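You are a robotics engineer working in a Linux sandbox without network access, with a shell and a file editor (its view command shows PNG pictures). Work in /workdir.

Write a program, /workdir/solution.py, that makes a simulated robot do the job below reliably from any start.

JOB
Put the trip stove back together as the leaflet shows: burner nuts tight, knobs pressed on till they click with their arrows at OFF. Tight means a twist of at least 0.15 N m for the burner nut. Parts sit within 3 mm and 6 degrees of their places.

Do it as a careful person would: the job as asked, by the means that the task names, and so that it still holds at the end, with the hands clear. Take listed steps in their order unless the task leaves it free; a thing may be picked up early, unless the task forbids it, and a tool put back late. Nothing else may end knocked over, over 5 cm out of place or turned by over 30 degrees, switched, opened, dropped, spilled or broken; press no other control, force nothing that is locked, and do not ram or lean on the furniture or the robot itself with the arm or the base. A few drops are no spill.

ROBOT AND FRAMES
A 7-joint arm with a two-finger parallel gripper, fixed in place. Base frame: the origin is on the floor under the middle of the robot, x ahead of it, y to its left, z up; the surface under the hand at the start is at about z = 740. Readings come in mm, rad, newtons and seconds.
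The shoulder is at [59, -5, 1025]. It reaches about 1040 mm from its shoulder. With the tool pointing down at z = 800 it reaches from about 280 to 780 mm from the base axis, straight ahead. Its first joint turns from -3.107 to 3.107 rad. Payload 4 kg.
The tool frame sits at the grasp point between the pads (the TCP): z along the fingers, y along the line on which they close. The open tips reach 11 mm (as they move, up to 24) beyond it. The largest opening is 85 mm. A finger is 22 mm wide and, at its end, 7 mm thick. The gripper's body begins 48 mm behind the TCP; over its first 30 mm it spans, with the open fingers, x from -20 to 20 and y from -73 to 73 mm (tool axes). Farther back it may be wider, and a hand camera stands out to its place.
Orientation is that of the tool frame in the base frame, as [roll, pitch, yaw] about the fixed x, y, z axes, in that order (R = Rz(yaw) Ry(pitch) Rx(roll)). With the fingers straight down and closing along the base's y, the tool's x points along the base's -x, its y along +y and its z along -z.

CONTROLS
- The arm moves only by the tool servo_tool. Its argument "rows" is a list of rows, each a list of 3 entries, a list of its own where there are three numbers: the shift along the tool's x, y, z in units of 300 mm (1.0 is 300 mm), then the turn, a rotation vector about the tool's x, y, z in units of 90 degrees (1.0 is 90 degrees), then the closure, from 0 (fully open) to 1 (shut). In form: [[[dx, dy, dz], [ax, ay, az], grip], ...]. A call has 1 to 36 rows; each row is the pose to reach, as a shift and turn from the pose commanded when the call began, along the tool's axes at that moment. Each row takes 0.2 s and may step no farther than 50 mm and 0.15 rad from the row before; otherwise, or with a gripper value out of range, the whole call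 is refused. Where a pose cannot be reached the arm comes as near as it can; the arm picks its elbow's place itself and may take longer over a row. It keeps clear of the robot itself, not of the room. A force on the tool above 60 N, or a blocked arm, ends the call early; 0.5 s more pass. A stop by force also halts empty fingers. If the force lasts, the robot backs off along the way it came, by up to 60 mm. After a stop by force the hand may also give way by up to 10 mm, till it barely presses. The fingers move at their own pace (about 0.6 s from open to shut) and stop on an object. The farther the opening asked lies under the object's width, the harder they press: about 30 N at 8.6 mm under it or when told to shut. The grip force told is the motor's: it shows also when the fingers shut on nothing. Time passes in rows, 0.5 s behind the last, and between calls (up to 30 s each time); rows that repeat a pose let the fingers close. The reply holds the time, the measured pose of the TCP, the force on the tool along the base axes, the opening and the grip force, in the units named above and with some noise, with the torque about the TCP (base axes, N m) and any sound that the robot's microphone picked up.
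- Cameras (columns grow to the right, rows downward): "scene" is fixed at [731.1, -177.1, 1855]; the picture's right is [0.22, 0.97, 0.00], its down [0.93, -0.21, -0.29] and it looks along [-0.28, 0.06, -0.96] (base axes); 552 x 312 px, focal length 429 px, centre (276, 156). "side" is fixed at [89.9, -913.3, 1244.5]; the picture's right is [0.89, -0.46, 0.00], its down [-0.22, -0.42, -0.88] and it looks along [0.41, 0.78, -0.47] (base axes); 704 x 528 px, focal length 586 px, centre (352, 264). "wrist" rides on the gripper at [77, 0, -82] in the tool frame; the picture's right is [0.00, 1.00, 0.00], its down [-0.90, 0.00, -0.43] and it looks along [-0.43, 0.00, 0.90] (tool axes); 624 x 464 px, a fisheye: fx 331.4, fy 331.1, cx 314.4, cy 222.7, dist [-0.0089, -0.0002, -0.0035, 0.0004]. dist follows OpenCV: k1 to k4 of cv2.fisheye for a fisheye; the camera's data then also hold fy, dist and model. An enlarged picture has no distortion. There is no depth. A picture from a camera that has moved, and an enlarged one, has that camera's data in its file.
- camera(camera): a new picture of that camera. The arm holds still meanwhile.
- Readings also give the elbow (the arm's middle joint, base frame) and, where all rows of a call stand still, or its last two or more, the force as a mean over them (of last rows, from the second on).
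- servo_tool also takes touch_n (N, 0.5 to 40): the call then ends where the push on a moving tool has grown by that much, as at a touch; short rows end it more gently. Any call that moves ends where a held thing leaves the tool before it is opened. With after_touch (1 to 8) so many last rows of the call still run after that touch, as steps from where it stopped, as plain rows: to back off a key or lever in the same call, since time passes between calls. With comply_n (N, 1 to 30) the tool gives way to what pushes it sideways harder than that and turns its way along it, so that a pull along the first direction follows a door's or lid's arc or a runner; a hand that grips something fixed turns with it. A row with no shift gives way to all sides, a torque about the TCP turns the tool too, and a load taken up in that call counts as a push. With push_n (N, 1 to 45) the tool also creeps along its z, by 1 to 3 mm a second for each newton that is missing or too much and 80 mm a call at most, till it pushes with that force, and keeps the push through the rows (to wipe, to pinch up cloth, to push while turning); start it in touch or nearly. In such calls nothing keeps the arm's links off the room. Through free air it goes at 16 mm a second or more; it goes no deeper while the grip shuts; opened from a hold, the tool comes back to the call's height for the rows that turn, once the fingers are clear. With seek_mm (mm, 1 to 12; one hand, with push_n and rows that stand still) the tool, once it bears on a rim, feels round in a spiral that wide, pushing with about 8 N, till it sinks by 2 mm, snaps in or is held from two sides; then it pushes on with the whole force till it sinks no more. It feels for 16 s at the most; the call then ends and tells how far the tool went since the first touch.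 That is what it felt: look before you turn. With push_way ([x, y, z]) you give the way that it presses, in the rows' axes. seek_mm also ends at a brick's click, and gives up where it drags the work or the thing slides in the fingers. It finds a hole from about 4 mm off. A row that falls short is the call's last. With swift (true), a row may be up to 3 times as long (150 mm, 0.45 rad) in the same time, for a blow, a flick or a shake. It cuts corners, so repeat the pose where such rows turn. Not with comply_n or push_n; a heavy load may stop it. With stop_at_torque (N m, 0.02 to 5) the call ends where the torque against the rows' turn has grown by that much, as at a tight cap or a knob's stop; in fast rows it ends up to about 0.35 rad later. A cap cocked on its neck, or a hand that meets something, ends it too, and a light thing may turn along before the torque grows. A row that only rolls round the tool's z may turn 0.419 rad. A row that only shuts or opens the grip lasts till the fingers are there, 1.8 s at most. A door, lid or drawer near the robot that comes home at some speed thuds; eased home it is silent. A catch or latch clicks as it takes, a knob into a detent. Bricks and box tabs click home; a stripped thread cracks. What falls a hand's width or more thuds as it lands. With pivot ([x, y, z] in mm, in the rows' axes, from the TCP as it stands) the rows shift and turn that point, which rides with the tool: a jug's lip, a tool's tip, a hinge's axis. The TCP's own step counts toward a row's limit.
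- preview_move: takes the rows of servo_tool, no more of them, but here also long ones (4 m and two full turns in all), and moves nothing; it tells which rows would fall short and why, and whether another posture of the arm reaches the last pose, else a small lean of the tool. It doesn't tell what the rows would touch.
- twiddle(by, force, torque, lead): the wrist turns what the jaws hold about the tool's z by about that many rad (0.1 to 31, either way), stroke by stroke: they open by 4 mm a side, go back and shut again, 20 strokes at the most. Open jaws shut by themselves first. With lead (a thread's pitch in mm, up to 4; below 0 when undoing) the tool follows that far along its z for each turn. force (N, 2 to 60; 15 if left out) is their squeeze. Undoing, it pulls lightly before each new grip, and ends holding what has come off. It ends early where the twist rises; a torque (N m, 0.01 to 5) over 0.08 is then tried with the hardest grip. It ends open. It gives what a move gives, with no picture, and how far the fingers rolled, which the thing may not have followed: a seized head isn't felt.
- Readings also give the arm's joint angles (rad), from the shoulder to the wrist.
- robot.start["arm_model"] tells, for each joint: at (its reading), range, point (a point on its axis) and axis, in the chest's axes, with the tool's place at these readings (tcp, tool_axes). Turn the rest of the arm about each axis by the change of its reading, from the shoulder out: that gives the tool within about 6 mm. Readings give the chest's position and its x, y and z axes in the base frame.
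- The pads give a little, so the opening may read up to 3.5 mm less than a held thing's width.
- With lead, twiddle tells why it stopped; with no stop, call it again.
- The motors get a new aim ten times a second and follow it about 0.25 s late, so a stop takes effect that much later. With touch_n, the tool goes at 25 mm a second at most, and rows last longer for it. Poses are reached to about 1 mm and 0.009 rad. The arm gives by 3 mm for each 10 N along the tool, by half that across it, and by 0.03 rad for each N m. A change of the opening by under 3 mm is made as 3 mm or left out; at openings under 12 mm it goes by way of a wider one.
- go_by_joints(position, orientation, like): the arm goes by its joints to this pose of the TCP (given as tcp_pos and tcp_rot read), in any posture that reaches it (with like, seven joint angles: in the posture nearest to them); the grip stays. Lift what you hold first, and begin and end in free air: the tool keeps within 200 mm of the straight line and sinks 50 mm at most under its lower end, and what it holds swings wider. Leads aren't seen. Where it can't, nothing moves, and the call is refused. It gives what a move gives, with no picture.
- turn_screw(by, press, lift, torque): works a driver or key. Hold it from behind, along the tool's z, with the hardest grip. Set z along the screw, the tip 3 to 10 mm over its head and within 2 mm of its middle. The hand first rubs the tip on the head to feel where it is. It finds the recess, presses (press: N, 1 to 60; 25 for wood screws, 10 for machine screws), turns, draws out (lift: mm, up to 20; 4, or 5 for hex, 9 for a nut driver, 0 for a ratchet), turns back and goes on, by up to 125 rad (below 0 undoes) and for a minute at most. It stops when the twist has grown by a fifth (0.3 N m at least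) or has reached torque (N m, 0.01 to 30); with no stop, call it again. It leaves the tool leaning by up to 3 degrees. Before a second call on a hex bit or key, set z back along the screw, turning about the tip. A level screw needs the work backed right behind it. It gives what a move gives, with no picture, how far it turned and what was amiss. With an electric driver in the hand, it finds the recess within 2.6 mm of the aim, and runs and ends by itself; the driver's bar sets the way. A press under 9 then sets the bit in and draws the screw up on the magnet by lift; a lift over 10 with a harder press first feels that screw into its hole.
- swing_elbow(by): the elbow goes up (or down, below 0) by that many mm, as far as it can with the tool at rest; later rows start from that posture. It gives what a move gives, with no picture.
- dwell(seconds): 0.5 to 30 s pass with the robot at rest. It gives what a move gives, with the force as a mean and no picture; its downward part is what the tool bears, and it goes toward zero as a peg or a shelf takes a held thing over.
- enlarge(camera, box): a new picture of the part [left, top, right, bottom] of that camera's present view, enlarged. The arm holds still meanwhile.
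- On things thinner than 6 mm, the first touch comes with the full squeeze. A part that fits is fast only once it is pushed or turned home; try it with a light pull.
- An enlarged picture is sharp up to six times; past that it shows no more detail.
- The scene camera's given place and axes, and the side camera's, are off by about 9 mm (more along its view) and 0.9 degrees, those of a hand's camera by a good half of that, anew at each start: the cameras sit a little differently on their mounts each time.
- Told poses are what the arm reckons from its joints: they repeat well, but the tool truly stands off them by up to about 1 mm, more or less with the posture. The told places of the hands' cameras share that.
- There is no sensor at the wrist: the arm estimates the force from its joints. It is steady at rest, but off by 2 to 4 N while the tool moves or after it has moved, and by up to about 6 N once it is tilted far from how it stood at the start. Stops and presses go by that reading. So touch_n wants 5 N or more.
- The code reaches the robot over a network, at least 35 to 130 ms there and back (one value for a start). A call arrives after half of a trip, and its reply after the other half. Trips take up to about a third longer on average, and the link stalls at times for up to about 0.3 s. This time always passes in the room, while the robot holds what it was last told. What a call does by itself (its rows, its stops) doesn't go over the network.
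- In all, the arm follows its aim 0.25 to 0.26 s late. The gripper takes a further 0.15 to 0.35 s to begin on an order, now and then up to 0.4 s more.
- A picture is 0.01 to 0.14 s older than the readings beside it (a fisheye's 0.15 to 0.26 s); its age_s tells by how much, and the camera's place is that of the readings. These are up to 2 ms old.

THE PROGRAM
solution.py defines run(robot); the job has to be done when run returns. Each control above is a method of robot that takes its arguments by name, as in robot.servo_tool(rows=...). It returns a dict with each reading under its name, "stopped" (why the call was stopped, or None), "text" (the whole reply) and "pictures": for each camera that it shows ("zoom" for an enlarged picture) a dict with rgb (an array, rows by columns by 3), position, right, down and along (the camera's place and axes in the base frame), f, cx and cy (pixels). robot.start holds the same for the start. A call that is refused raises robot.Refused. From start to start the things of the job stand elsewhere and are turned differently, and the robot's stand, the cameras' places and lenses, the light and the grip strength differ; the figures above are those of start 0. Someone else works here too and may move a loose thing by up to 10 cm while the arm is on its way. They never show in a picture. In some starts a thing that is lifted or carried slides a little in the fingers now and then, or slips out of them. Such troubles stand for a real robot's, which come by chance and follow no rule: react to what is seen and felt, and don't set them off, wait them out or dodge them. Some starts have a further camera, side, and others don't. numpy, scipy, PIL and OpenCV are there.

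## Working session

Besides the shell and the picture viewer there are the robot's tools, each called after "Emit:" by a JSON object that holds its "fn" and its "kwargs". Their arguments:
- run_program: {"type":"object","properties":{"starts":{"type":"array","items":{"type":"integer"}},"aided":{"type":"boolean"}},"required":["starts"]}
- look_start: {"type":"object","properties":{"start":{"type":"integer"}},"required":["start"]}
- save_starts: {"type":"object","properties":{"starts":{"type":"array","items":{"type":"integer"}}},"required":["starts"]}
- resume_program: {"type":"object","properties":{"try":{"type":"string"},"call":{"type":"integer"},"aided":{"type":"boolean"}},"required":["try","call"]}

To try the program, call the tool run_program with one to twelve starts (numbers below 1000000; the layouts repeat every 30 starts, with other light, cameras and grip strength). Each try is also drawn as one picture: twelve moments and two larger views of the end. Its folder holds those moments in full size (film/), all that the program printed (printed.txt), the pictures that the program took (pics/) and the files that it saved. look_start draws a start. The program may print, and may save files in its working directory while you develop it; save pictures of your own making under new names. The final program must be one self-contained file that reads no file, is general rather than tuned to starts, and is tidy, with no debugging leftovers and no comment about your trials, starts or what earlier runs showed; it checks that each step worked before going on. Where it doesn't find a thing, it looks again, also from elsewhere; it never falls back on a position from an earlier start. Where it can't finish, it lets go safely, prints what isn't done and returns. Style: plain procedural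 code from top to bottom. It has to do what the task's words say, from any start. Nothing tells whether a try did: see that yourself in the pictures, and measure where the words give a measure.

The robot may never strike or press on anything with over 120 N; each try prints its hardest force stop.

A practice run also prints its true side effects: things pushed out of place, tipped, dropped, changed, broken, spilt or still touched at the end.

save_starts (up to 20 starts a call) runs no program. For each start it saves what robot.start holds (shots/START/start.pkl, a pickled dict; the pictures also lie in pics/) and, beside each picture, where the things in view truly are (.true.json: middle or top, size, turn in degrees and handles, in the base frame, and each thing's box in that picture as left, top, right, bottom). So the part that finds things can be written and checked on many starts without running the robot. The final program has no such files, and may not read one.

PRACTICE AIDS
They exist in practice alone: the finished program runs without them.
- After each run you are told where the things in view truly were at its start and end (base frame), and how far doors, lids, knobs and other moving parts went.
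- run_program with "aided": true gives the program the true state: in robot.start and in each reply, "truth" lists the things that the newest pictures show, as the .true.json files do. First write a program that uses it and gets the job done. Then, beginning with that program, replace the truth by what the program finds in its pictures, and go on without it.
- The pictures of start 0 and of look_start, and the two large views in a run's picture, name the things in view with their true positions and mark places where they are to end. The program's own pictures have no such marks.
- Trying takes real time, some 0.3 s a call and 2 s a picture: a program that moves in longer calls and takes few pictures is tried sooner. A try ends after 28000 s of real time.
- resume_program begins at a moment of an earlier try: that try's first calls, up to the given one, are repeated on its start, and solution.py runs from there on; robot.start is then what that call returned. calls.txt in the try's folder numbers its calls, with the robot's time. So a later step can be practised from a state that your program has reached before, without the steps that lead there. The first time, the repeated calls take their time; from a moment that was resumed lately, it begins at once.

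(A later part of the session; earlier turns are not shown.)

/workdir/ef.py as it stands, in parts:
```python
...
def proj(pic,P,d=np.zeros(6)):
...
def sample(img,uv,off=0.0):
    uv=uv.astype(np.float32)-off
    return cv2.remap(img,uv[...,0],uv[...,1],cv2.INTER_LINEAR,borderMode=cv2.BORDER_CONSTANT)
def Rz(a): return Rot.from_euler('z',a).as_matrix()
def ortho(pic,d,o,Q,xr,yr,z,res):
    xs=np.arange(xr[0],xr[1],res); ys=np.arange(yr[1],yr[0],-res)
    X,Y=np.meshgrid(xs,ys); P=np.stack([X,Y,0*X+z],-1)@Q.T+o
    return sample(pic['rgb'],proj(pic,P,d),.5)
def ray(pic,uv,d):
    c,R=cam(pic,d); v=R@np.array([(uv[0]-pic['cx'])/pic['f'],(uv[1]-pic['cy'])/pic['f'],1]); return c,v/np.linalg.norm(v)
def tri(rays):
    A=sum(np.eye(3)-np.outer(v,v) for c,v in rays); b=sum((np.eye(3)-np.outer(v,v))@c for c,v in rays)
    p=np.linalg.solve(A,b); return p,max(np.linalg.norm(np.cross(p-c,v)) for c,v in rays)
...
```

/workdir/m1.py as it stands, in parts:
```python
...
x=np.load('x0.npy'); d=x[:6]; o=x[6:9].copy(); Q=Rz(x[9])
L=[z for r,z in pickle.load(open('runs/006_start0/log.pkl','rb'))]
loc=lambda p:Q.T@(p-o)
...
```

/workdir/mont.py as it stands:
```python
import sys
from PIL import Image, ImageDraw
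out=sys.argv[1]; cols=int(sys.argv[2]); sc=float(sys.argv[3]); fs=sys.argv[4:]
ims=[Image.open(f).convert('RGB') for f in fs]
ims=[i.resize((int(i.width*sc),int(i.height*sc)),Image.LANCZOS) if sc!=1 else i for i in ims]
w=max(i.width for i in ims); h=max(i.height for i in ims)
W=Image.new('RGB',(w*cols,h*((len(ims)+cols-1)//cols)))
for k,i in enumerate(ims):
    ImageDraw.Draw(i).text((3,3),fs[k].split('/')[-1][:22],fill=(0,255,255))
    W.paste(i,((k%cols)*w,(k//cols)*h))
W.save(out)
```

View /workdir/v/a.png

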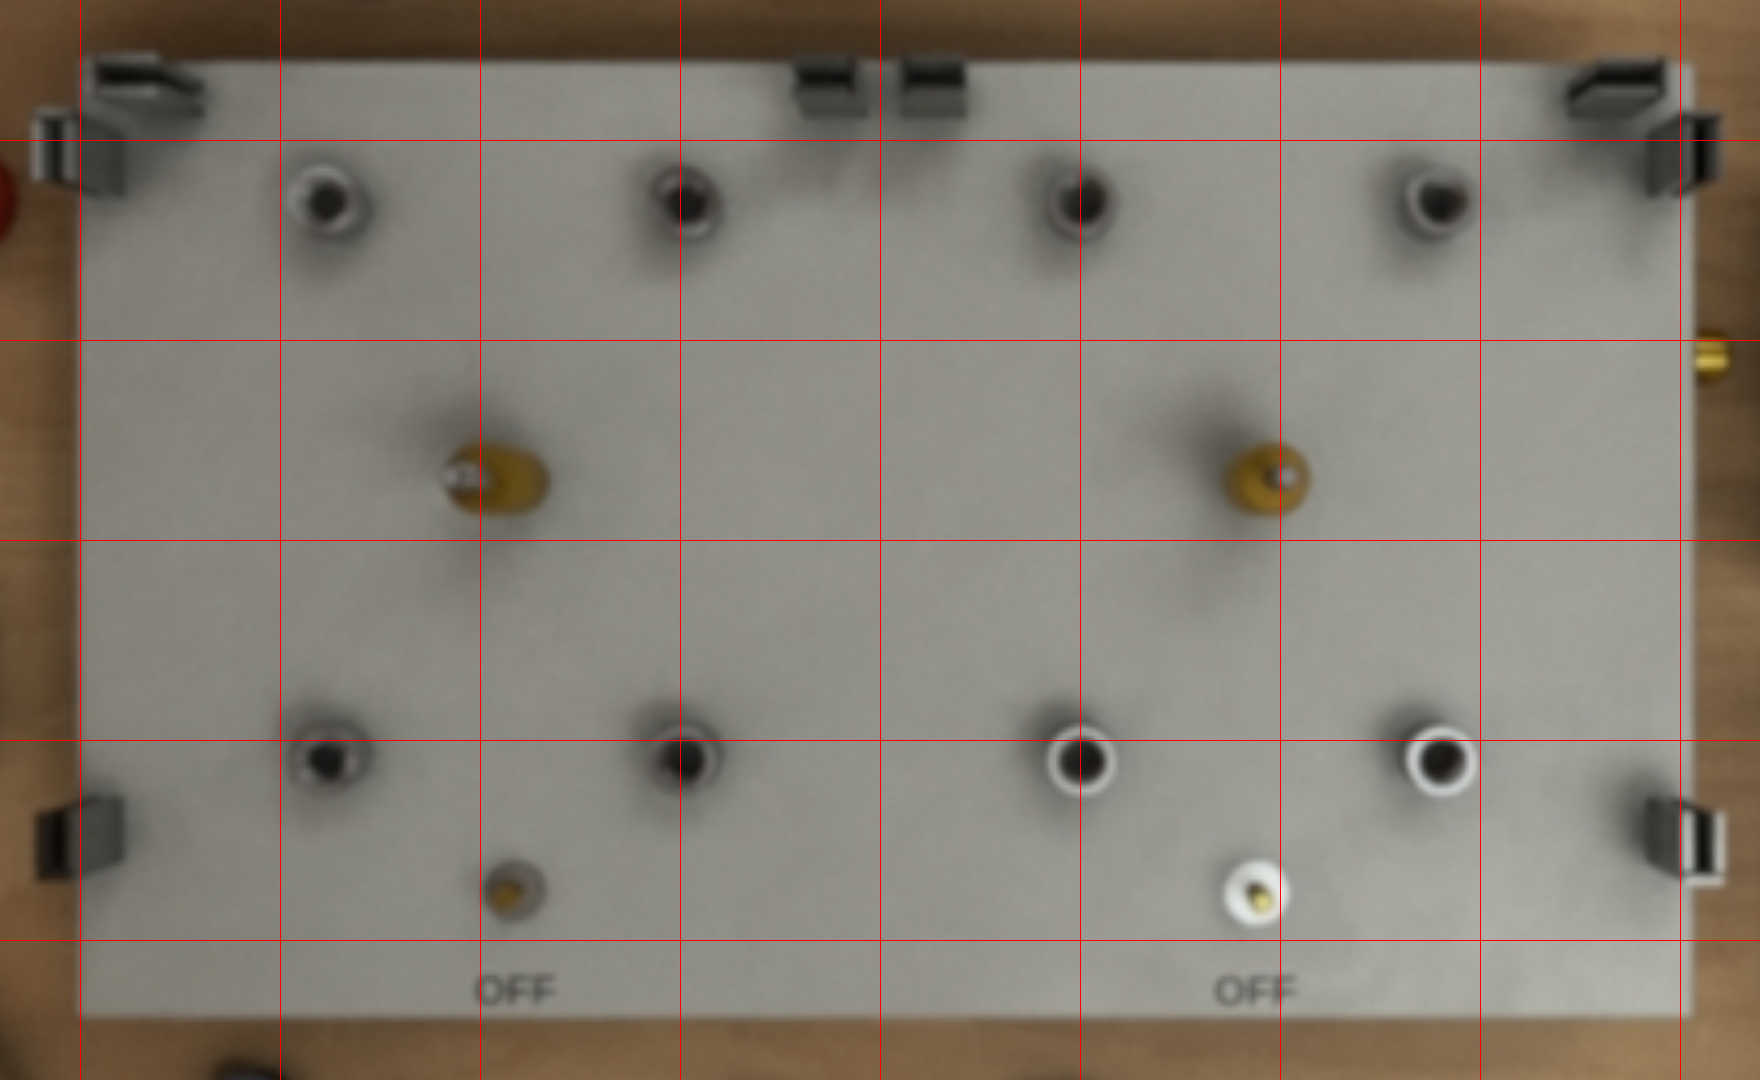

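View /workdir/v/b.png

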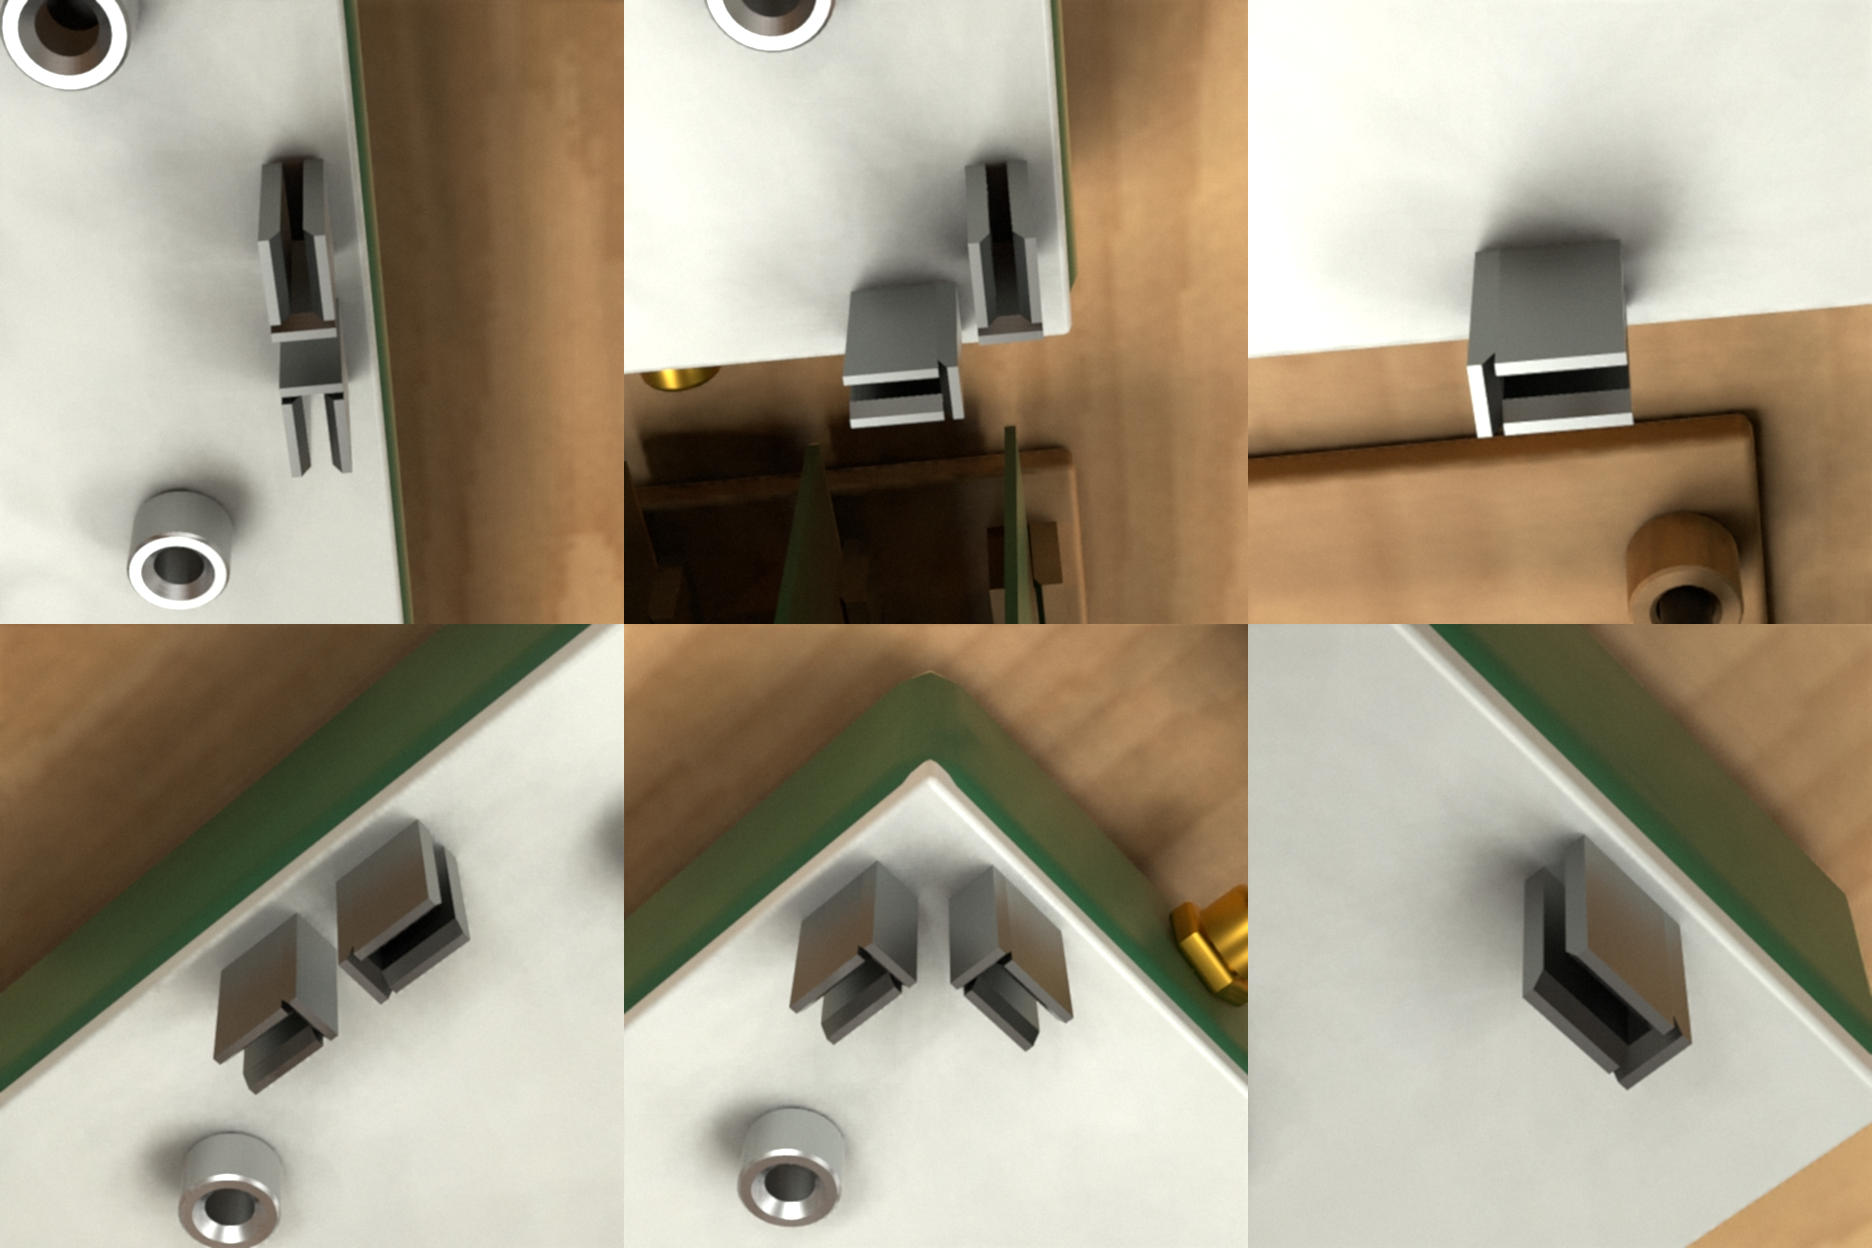

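```bash
cd /workdir; cat > m2.py <<'E'
from ef import *
import pickle
x=np.load('x0.npy'); d=x[:6]; o=x[6:9].copy(); Q=Rz(x[9])
L=[z for r,z in pickle.load(open('runs/006_start0/log.pkl','rb'))]
loc=lambda p:Q.T@(p-o)
def T(name,*obs):
    p,e=tri([ray(L[i],np.array(uv),d) for i,uv in obs]); print(name,loc(p),round(e,2))
T('backclip outer open',(14,(413,236)),(21,(166,382)))
T('sideclip outer open',(14,(227,428)),(21,(449,393)))
T('sideclipF outer open',(15,(385,424)),(22,(319,327)))
import sys
Z=float(sys.argv[1])
def tile(i,cx,cy,z=Z,h=22,res=.1):
    im=ortho(L[i],d,o,Q,(cx-h,cx+h),(cy-h,cy+h),z,res); im=np.clip(im*1.6,0,255).astype(np.uint8)
    for k in range(-20,21,5):
        p=int((k+h)/res); cv2.line(im,(p,0),(p,8),(255,0,0),1); cv2.putText(im,str(cx+k),(p-10,20),0,.35,(255,0,0))
        cv2.line(im,(0,p),(8,p),(255,0,0),1); cv2.putText(im,str(cy-k),(10,p+4),0,.35,(255,0,0))
        for j in range(-20,21,5): cv2.circle(im,(p,int((j+h)/res)),1,(255,0,0),-1)
    return im
W=np.vstack([np.hstack([tile(13,0,115),tile(14,190,105),tile(15,200,-70)]),np.hstack([tile(20,0,115),tile(21,190,105),tile(22,200,-70)])])
cv2.imwrite('v/a.png',W[...,::-1])
E
python3 m2.py 27
```

```text
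backclip outer open [175.21 117.14  24.18] 0.1
sideclip outer open [205.14  87.03  24.4 ] 0.36
sideclipF outer open [203.73 -65.35  25.89] 1.28
```

View /workdir/v/a.png

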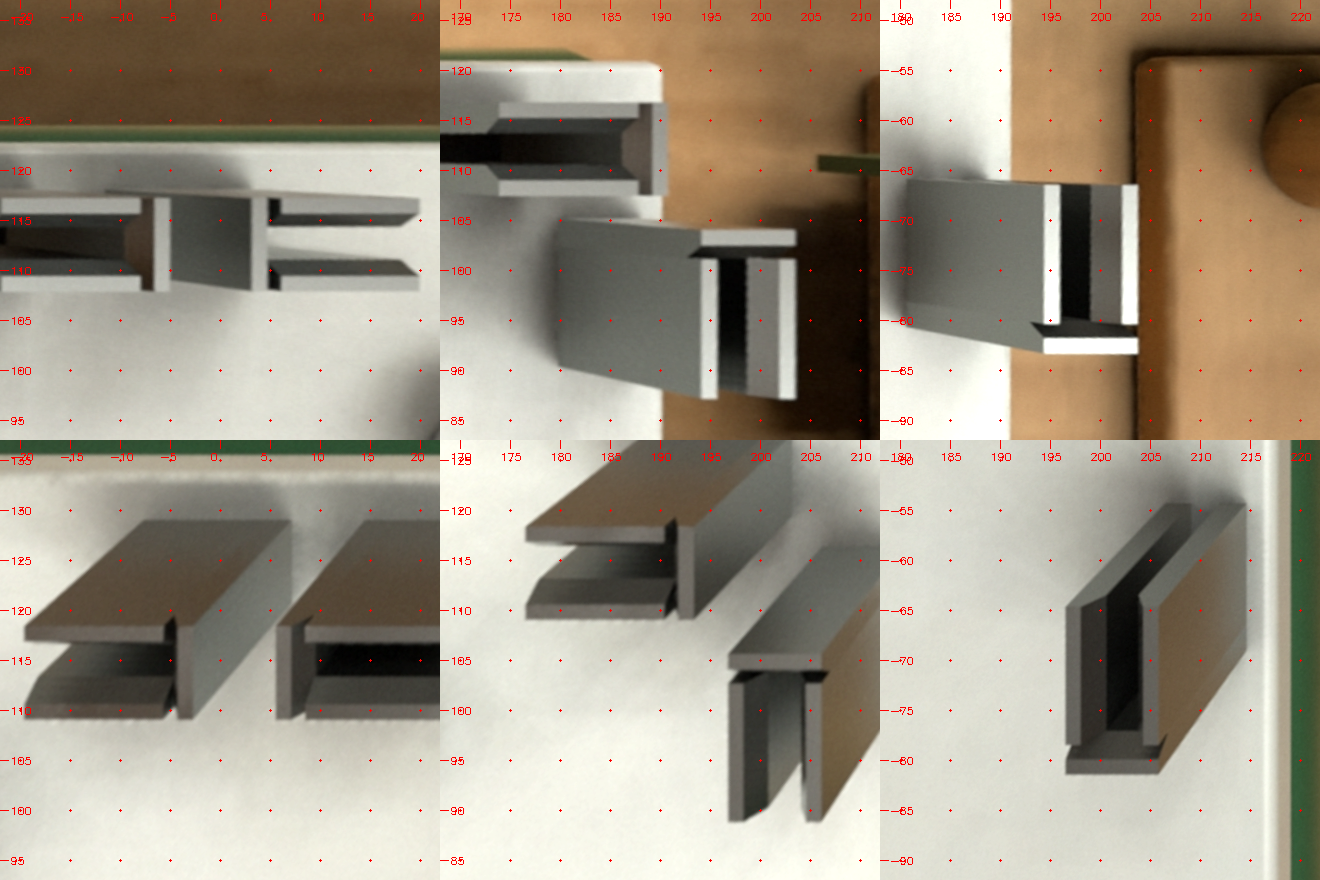

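```bash
cd /workdir; python3 m2.py 24.3
```

```text
backclip outer open [175.21 117.14  24.18] 0.1
sideclip outer open [205.14  87.03  24.4 ] 0.36
sideclipF outer open [203.73 -65.35  25.89] 1.28
```

View /workdir/v/a.png

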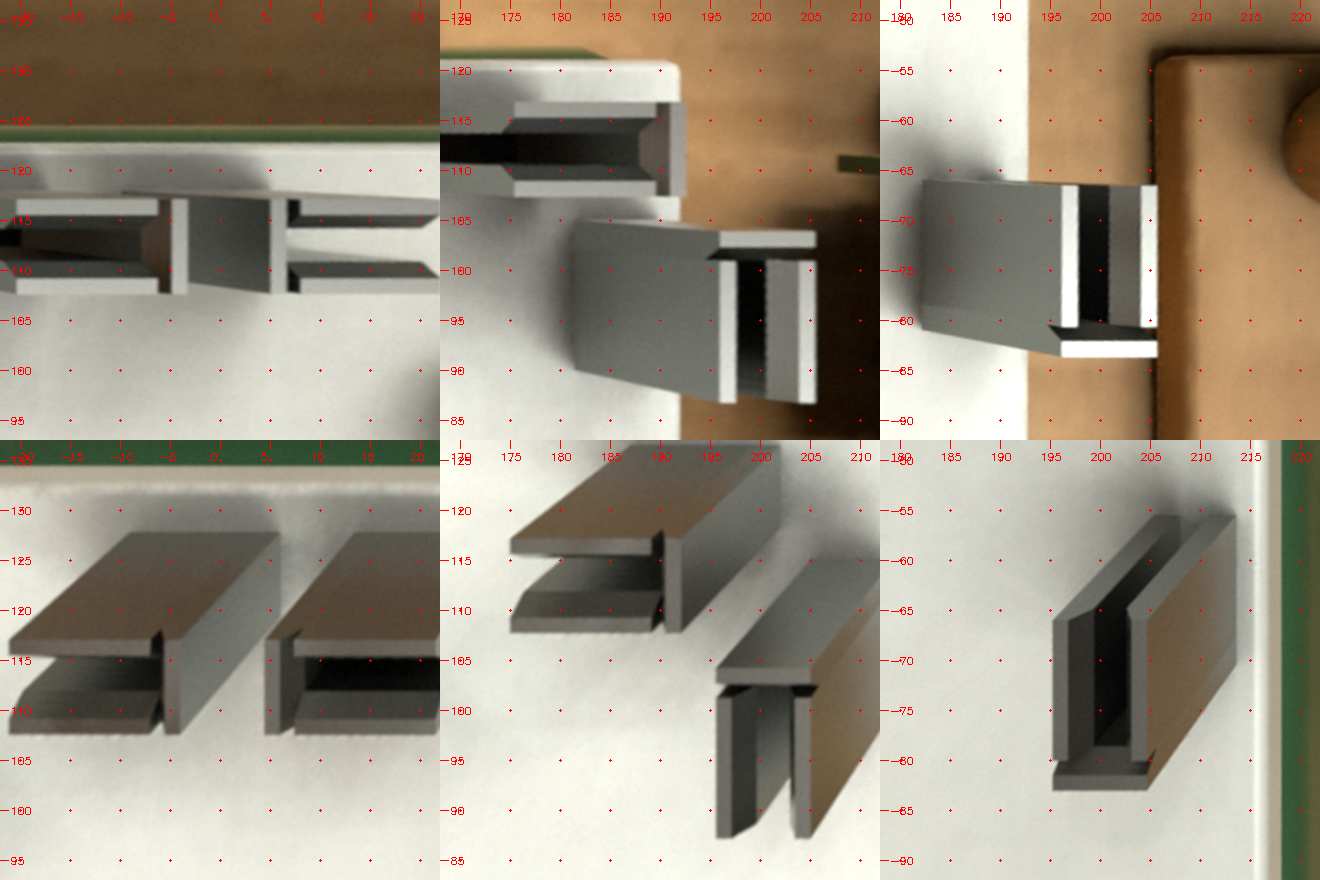

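```bash
cd /workdir; cat > m3.py <<'E'
from ef import *
import pickle
x=np.load('x0.npy'); d=x[:6]
L=[z for r,z in pickle.load(open('runs/006_start0/log.pkl','rb'))]
k=624/330
def T(name,*obs):
    p,e=tri([ray(L[i],np.array(uv)*k,d) for i,uv in obs]); print(name,p,round(e,2)); return p
pan=T('pan hub',(27,(169,172)),(34,(168,175)))
kn=T('knob tip',(28,(161,247)),(35+0,(110,197)))
T('nut',(30,(156,220)),(37,(209,206)))
T('copper',(31,(174,170)),(38,(174,168)))
T('brass',(32,(173,171)),(39,(172,166)))
T('plate',(33,(171,174)),(40,(171,172)))
W=np.vstack([np.hstack([L[i]['rgb'] for i in r]) for r in ((28,35,29),(27,34,30))])
cv2.imwrite('v/b.png',np.clip(W[...,::-1]*1.5,0,255).astype(np.uint8))
E
python3 m3.py
```

```text
pan hub [410.   215.31 753.14] 1.28
knob tip [531.71 171.86 765.05] 0.09
nut [283.23  85.82 749.84] 0.09
copper [329.07 337.3  744.21] 0.61
brass [288.92 421.76 743.79] 0.42
plate [254.32 -56.55 745.78] 0.59
```

View /workdir/v/b.png

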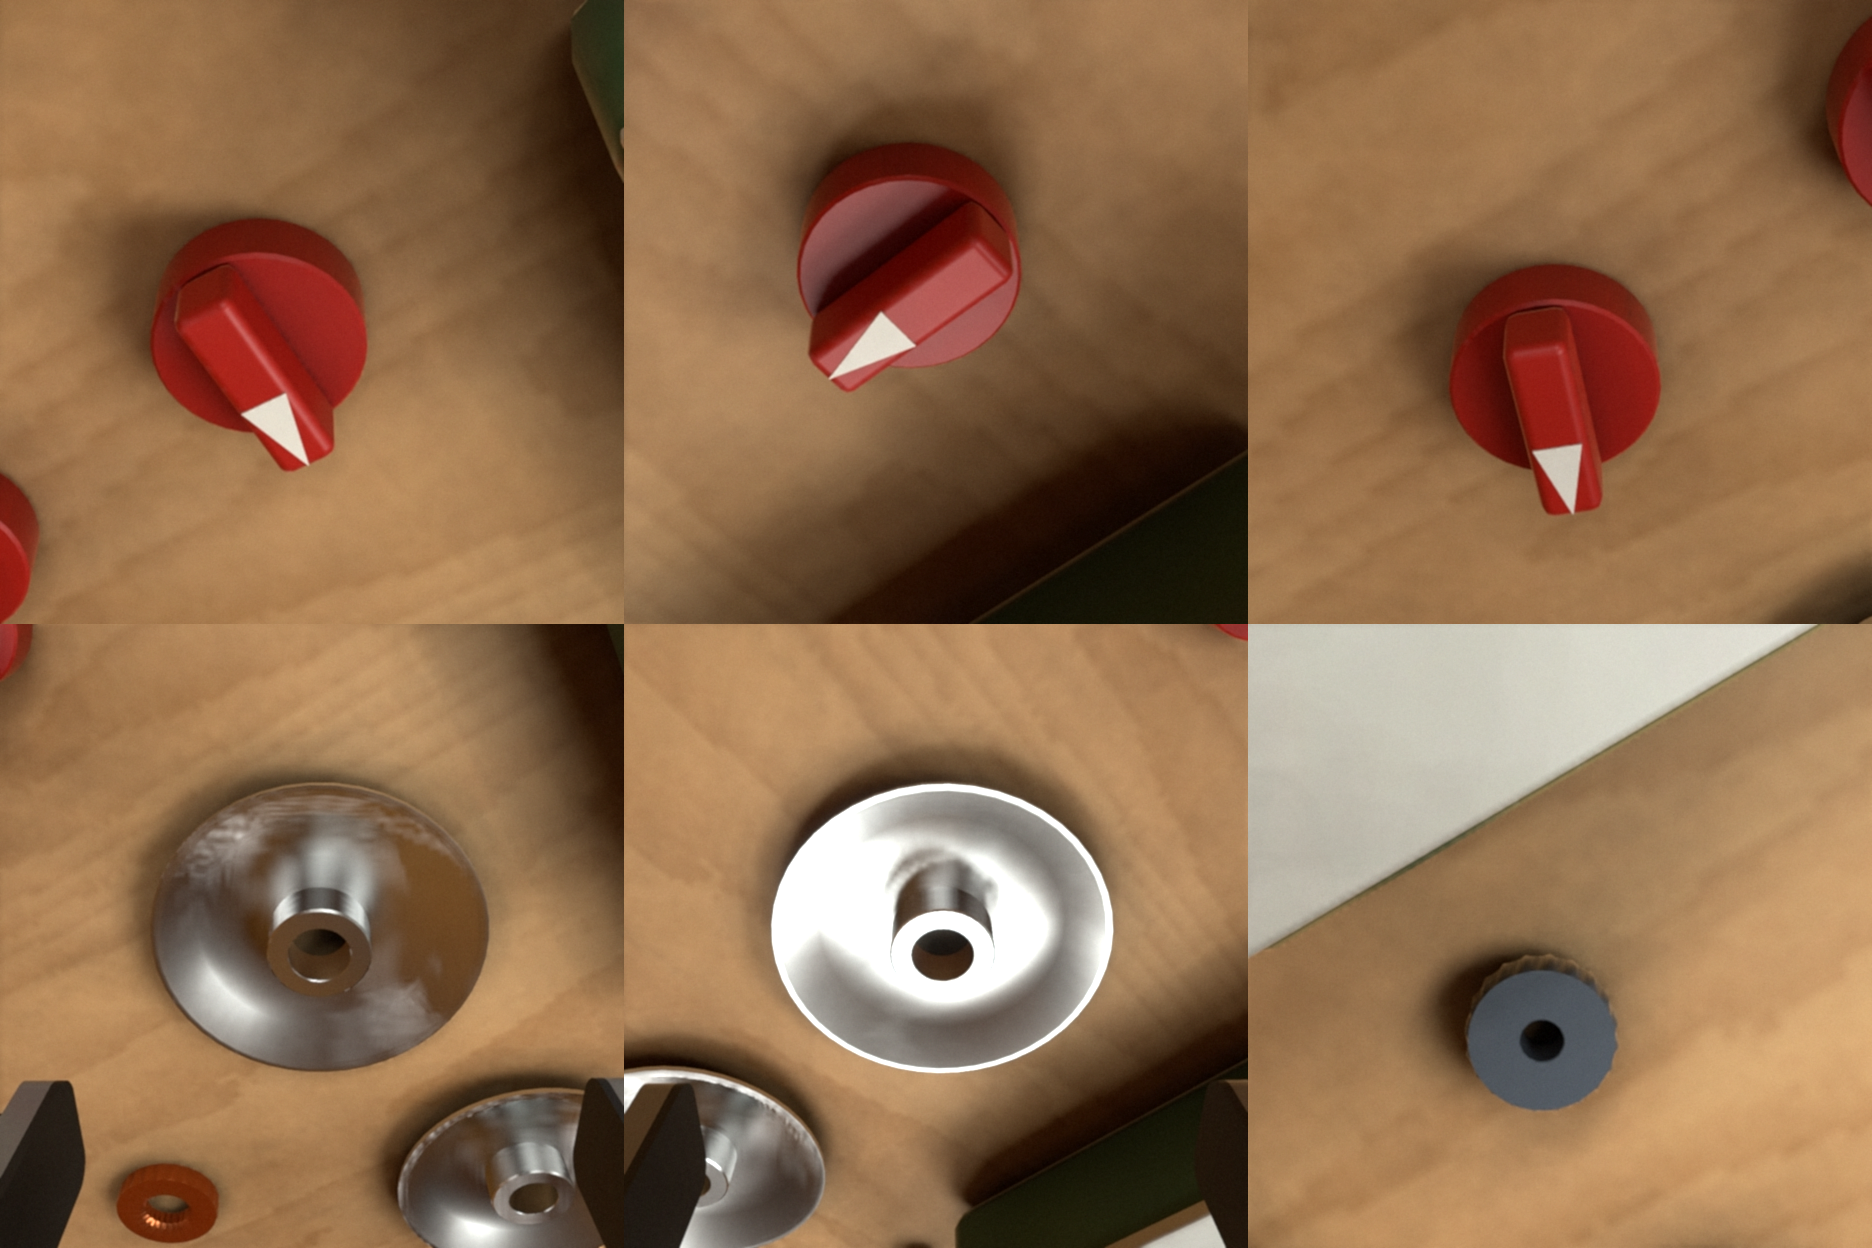

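```bash
cd /workdir; cat > m4.py <<'E'
from ef import *
import pickle
x=np.load('x0.npy'); d=x[:6]; o=x[6:9].copy(); Q=Rz(x[9])
L=[z for r,z in pickle.load(open('runs/006_start0/log.pkl','rb'))]
def circ(name,idx,c,z,r,half=0,rngs=(8,5,3,2),fixz=False):
    x=np.array([c[0],c[1],z,r],float); a=np.linspace(0,2*np.pi,90,endpoint=False); U=np.c_[np.cos(a),np.sin(a),0*a]
    for rng in rngs:
        obs=[]
        for i in idx:
            pic=L[i]; img=cv2.GaussianBlur(pic['rgb'].astype(np.float32),(0,0),.7)
            P=x[:3]+x[3]*U; u=proj(pic,P,d); t=np.roll(u,-1,0)-np.roll(u,1,0); t/=np.linalg.norm(t,axis=1)[:,None]; n=np.c_[-t[:,1],t[:,0]]
            s=np.arange(-rng-1,rng+1.01,.5); pr=sample(img,u[:,None]+s[None,:,None]*n[:,None],.5)
            g=np.linalg.norm(pr[:,2:]-pr[:,:-2],axis=2); k=g[:,1:-1].argmax(1)+1; j=np.arange(len(k))
            A,B,C=g[j,k-1],g[j,k],g[j,k+1]; of=s[k+1]+.5*np.clip(.5*(A-C)/np.minimum(A-2*B+C,-1e-6),-1,1)
            v=(x[:3]-pic['position'])[:2]; v/=np.linalg.norm(v); side=U[:,:2]@v
            ok=(B>3)&((side*half>-.05) if half else True)
            obs.append((pic,j[ok],(u+of[:,None]*n)[ok],n[ok]))
        res=lambda x:np.concatenate([((proj(p,x[:3]+x[3]*U[j],d)-u)*n).sum(1) for p,j,u,n in obs]+[[(x[2]-z)*(100 if fixz else 0)]])
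        x=least_squares(res,x,loss='cauchy',f_scale=rng/4).x
    print(name,x,np.median(abs(res(x))).round(2)); return x
if __name__=='__main__':
    circ('pan rim',(27,34),(410,215),749,52)
    circ('pan hub out',(27,34),(410,215),755.5,15)
    circ('pan hub in',(27,34),(410,215),755.5,9.4)
    circ('brass top',(32,39),(289,422),747.5,27,1)
    circ('brass bot',(32,39),(289,422),739.5,27,-1)
    circ('brass hole',(32,39),(289,422),747.5,10,-1)
    circ('copper top',(31,38),(329,337),747.5,21,1)
    circ('copper bot',(31,38),(329,337),739.5,21,-1)
    circ('copper hole',(31,38),(329,337),747.5,10,-1)
    circ('plate top',(33,40),(254,-57),747.5,29,1)
    circ('plate hole',(33,40),(254,-57),747.5,4.6)
    circ('nut top',(30,37),(283.2,85.8),749.5,12)
    circ('nut hole',(30,37),(283.2,85.8),749.5,3.5)
    def T(name,*obs):
        p,e=tri([ray(L[i],np.array(uv),d) for i,uv in obs]); print(name,p,round(e,2)); return p
    c=T('knob c',(28,(259,343)),(35,(286,272)))
    circ('knob top',(28,35),c,c[2],17)
    circ('knob bot',(28,35),c,739.5,17,-1)
    T('tip',(28,(308,465)),(35,(205,379))); T('a1',(28,(241,414)),(35,(258,311)));T('a2',(28,(287,393)),(35,(291,346)))
    T('back1',(28,(180,322)),(35,(355,241)));T('back2',(28,(224,303)),(35,(386,274)))
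    W=lambda *p:o+Q@np.array(p,float)
    def lc(name,idx,p,r,half=0):
        w=W(*p); x=circ(name,idx,w,w[2],r,half); print('    local',Q.T@(x[:3]-o))
    lc('sock out',(11,18),(50,-55,12),9,1); lc('sock ch',(11,18),(50,-55,12),6.6);lc('sock in',(11,18),(50,-55,9),4.4)
    lc('sock out',(12,19),(50,85,12),9,1); lc('sock ch',(12,19),(50,85,12),6.6);lc('sock bot',(12,19),(50,85,0),9,-1)
    lc('washer',(10,17),(95,-90,2.4),8); lc('stemtip',(10,17),(95,-90,14),2)
    lc('post bot',(9,16),(95,15,0),9,-1); lc('post top',(9,16),(95,15,32),7.5); lc('post sh',(9,16),(95,15,30),9,1); lc('stud',(9,16),(95,15,50),2)
E
python3 m4.py
```

```text
pan rim [410.5  215.83 750.18  51.81] 0.89
pan hub out [410.47 215.8  755.78  15.6 ] 0.65
pan hub in [409.63 215.52 755.27   9.45] 0.2
brass top [288.79 421.41 747.6   26.35] 0.38
brass bot [288.83 421.83 740.43  26.46] 0.66
brass hole [288.48 422.   745.11   8.81] 0.89
copper top [329.31 336.93 747.06  20.49] 0.37
copper bot [329.27 336.72 739.65  20.5 ] 0.61
copper hole [328.99 337.38 744.78   8.78] 0.99
plate top [254.29 -56.23 748.43  28.78] 0.41
plate hole [253.84 -56.8  747.29   4.22] 0.63
nut top [283.36  85.96 750.67  11.43] 0.4
nut hole [283.34  85.92 750.5    3.37] 0.27
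knob c [546.33 171.07 750.81] 0.45
knob top [546.9  171.01 751.91  16.8 ] 0.38
knob bot [546.15 170.96 739.95  16.43] 0.66
tip [530.97 171.35 764.74] 0.58
a1 [544.52 174.93 764.66] 0.44
a2 [544.01 167.18 764.31] 0.47
back1 [562.03 174.13 763.43] 0.58
back2 [561.64 167.   763.3 ] 0.36
sock out [ 390.05 -148.88  804.99    9.03] 0.33
    local [ 49.74 -55.23  11.82]
sock ch [ 390.25 -149.06  806.24    6.45] 0.23
    local [ 49.92 -55.03  13.07]
sock in [ 389.89 -149.44  803.82    4.9 ] 0.83
    local [ 50.31 -55.39  10.65]
sock out [ 530.29 -150.41  805.54    9.02] 0.52
    local [50.05 85.01 12.37]
sock ch [ 530.27 -150.37  806.3     6.45] 0.29
    local [50.01 84.99 13.13]
sock bot [ 529.8  -150.73  794.41    8.88] 0.5
    local [50.38 84.52  1.24]
washer [ 354.53 -193.68  796.31    7.99] 0.36
    local [ 94.86 -90.36   3.14]
stemtip [ 354.48 -193.88  807.03    2.01] 0.19
    local [ 95.06 -90.41  13.86]
post bot [ 459.62 -194.62  793.32    8.51] 0.47
    local [94.87 14.73  0.14]
post top [ 459.8  -194.51  825.8     7.48] 0.49
    local [94.77 14.91 32.63]
post sh [ 459.43 -194.76  823.15    8.93] 0.85
    local [95.01 14.54 29.98]
stud [ 460.4  -195.06  843.46    2.95] 0.48
    local [95.31 15.51 50.28]
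```

```bash
cd /workdir
python3 - <<'E'
import pickle,numpy as np
for s in range(0,30):
    st=pickle.load(open(f'shots/{s}/start.pkl','rb'))
    print(s,st['joint angles'],st['tcp_pos'],st['elbow'])
E
python3 mont.py v/a.png 3 1.1 shots/{12,14,15,16,19,21,23,26,29}/pics/000_scene.png
```

```text
0 [-0.145, 0.468, 0.609, 1.267, -0.264, 1.484, -2.417] [489.4, -236.3, 1060.2] [250.1, -33.9, 1399.0]
1 [0.047, 0.279, -0.579, 1.489, 0.154, 1.421, 2.51] [419.6, 187.7, 1074.3] [173.0, -1.0, 1430.1]
2 [1.065, 0.075, -0.007, 1.597, 0.0, 1.47, 2.07] [223.7, 302.5, 1103.4] [79.9, 24.9, 1444.0]
3 [-0.037, 0.325, -0.667, 1.611, 0.208, 1.278, 2.478] [423.3, 178.9, 1025.6] [190.0, -12.1, 1425.0]
4 [-0.806, 0.281, 0.017, 1.592, -0.005, 1.271, -2.318] [345.6, -303.0, 1026.0] [136.9, -88.0, 1429.0]
5 [0.115, 0.25, 0.548, 1.546, -0.131, 1.384, -2.698] [448.7, -120.6, 1063.1] [166.8, 6.0, 1432.1]
6 [-0.583, 0.447, -1.119, 1.607, 0.41, 1.346, 2.55] [454.4, 71.5, 1029.9] [202.9, -104.9, 1406.9]
7 [0.387, 0.475, -0.278, 1.335, 0.129, 1.349, 2.477] [476.5, 261.6, 1021.8] [239.1, 66.9, 1400.1]
8 [2.152, -0.658, 1.417, 1.564, 0.653, 1.669, 2.44] [443.7, 0.4, 1086.9] [208.0, -205.0, 1361.9]
9 [0.091, 0.517, 0.723, 1.379, -0.339, 1.372, -2.506] [523.2, -164.8, 1014.5] [271.1, 12.0, 1388.1]
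10 [1.18, 0.344, 0.047, 1.384, -0.016, 1.414, 2.009] [244.5, 413.7, 1062.3] [119.1, 128.9, 1421.0]
11 [-0.049, 0.372, 0.644, 1.417, -0.222, 1.426, -2.45] [459.6, -207.6, 1059.1] [216.0, -13.8, 1415.2]
12 [2.199, -0.717, 1.379, 1.457, 0.721, 1.78, 2.442] [459.9, -12.5, 1107.0] [228.1, -214.1, 1346.1]
13 [-0.414, 0.634, -0.984, 1.33, 0.52, 1.443, 2.602] [545.9, 59.5, 1021.3] [281.2, -106.0, 1367.0]
14 [-0.454, 0.428, -1.19, 1.433, 0.396, 1.543, 2.426] [441.7, 127.9, 1094.2] [208.0, -82.9, 1410.0]
15 [0.077, 0.269, -0.553, 1.445, 0.141, 1.468, 2.513] [418.1, 191.3, 1090.4] [169.1, 2.0, 1431.1]
16 [0.269, 0.346, 0.681, 1.501, -0.22, 1.372, -2.716] [485.7, -88.8, 1046.2] [203.0, 32.0, 1419.0]
17 [2.089, -0.648, 1.358, 1.644, 0.634, 1.637, 2.409] [422.3, 2.4, 1079.7] [192.1, -211.1, 1363.9]
18 [0.548, 0.452, -0.218, 1.408, 0.099, 1.293, 2.37] [430.7, 305.6, 1008.6] [217.8, 90.0, 1403.9]
19 [-0.564, 0.454, 0.286, 1.213, -0.124, 1.491, -2.309] [429.9, -332.1, 1066.6] [213.9, -105.1, 1402.0]
20 [-0.367, 0.407, -1.096, 1.494, 0.361, 1.461, 2.407] [435.3, 147.7, 1071.7] [206.9, -66.1, 1413.2]
21 [0.553, 0.257, -0.211, 1.497, 0.051, 1.393, 2.375] [369.9, 271.5, 1067.4] [152.1, 51.2, 1431.9]
22 [1.393, 0.337, -0.028, 1.433, 0.01, 1.372, 1.721] [129.2, 441.4, 1050.3] [90.0, 135.9, 1422.0]
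23 [1.199, 0.316, 0.016, 1.37, -0.005, 1.454, 1.957] [224.1, 412.5, 1078.8] [112.9, 120.1, 1425.0]
24 [0.663, 0.253, -0.122, 1.459, 0.03, 1.433, 2.356] [361.2, 285.1, 1079.9] [146.1, 60.1, 1432.0]
25 [-0.023, 0.419, 0.723, 1.398, -0.274, 1.424, -2.402] [468.6, -216.8, 1051.4] [235.1, -11.1, 1408.0]
26 [-0.712, 0.583, -1.098, 1.492, 0.522, 1.382, 2.726] [507.4, -24.4, 1014.8] [226.0, -154.8, 1379.1]
27 [-0.293, 0.222, -0.923, 1.491, 0.178, 1.517, 2.513] [391.9, 156.3, 1110.9] [141.1, -33.2, 1436.1]
28 [0.887, 0.29, -0.028, 1.574, 0.009, 1.279, 2.225] [317.7, 332.2, 1028.2] [140.0, 88.9, 1427.8]
29 [2.203, -0.726, 1.377, 1.475, 0.728, 1.77, 2.426] [459.9, -10.2, 1100.9] [231.1, -215.0, 1344.2]
```

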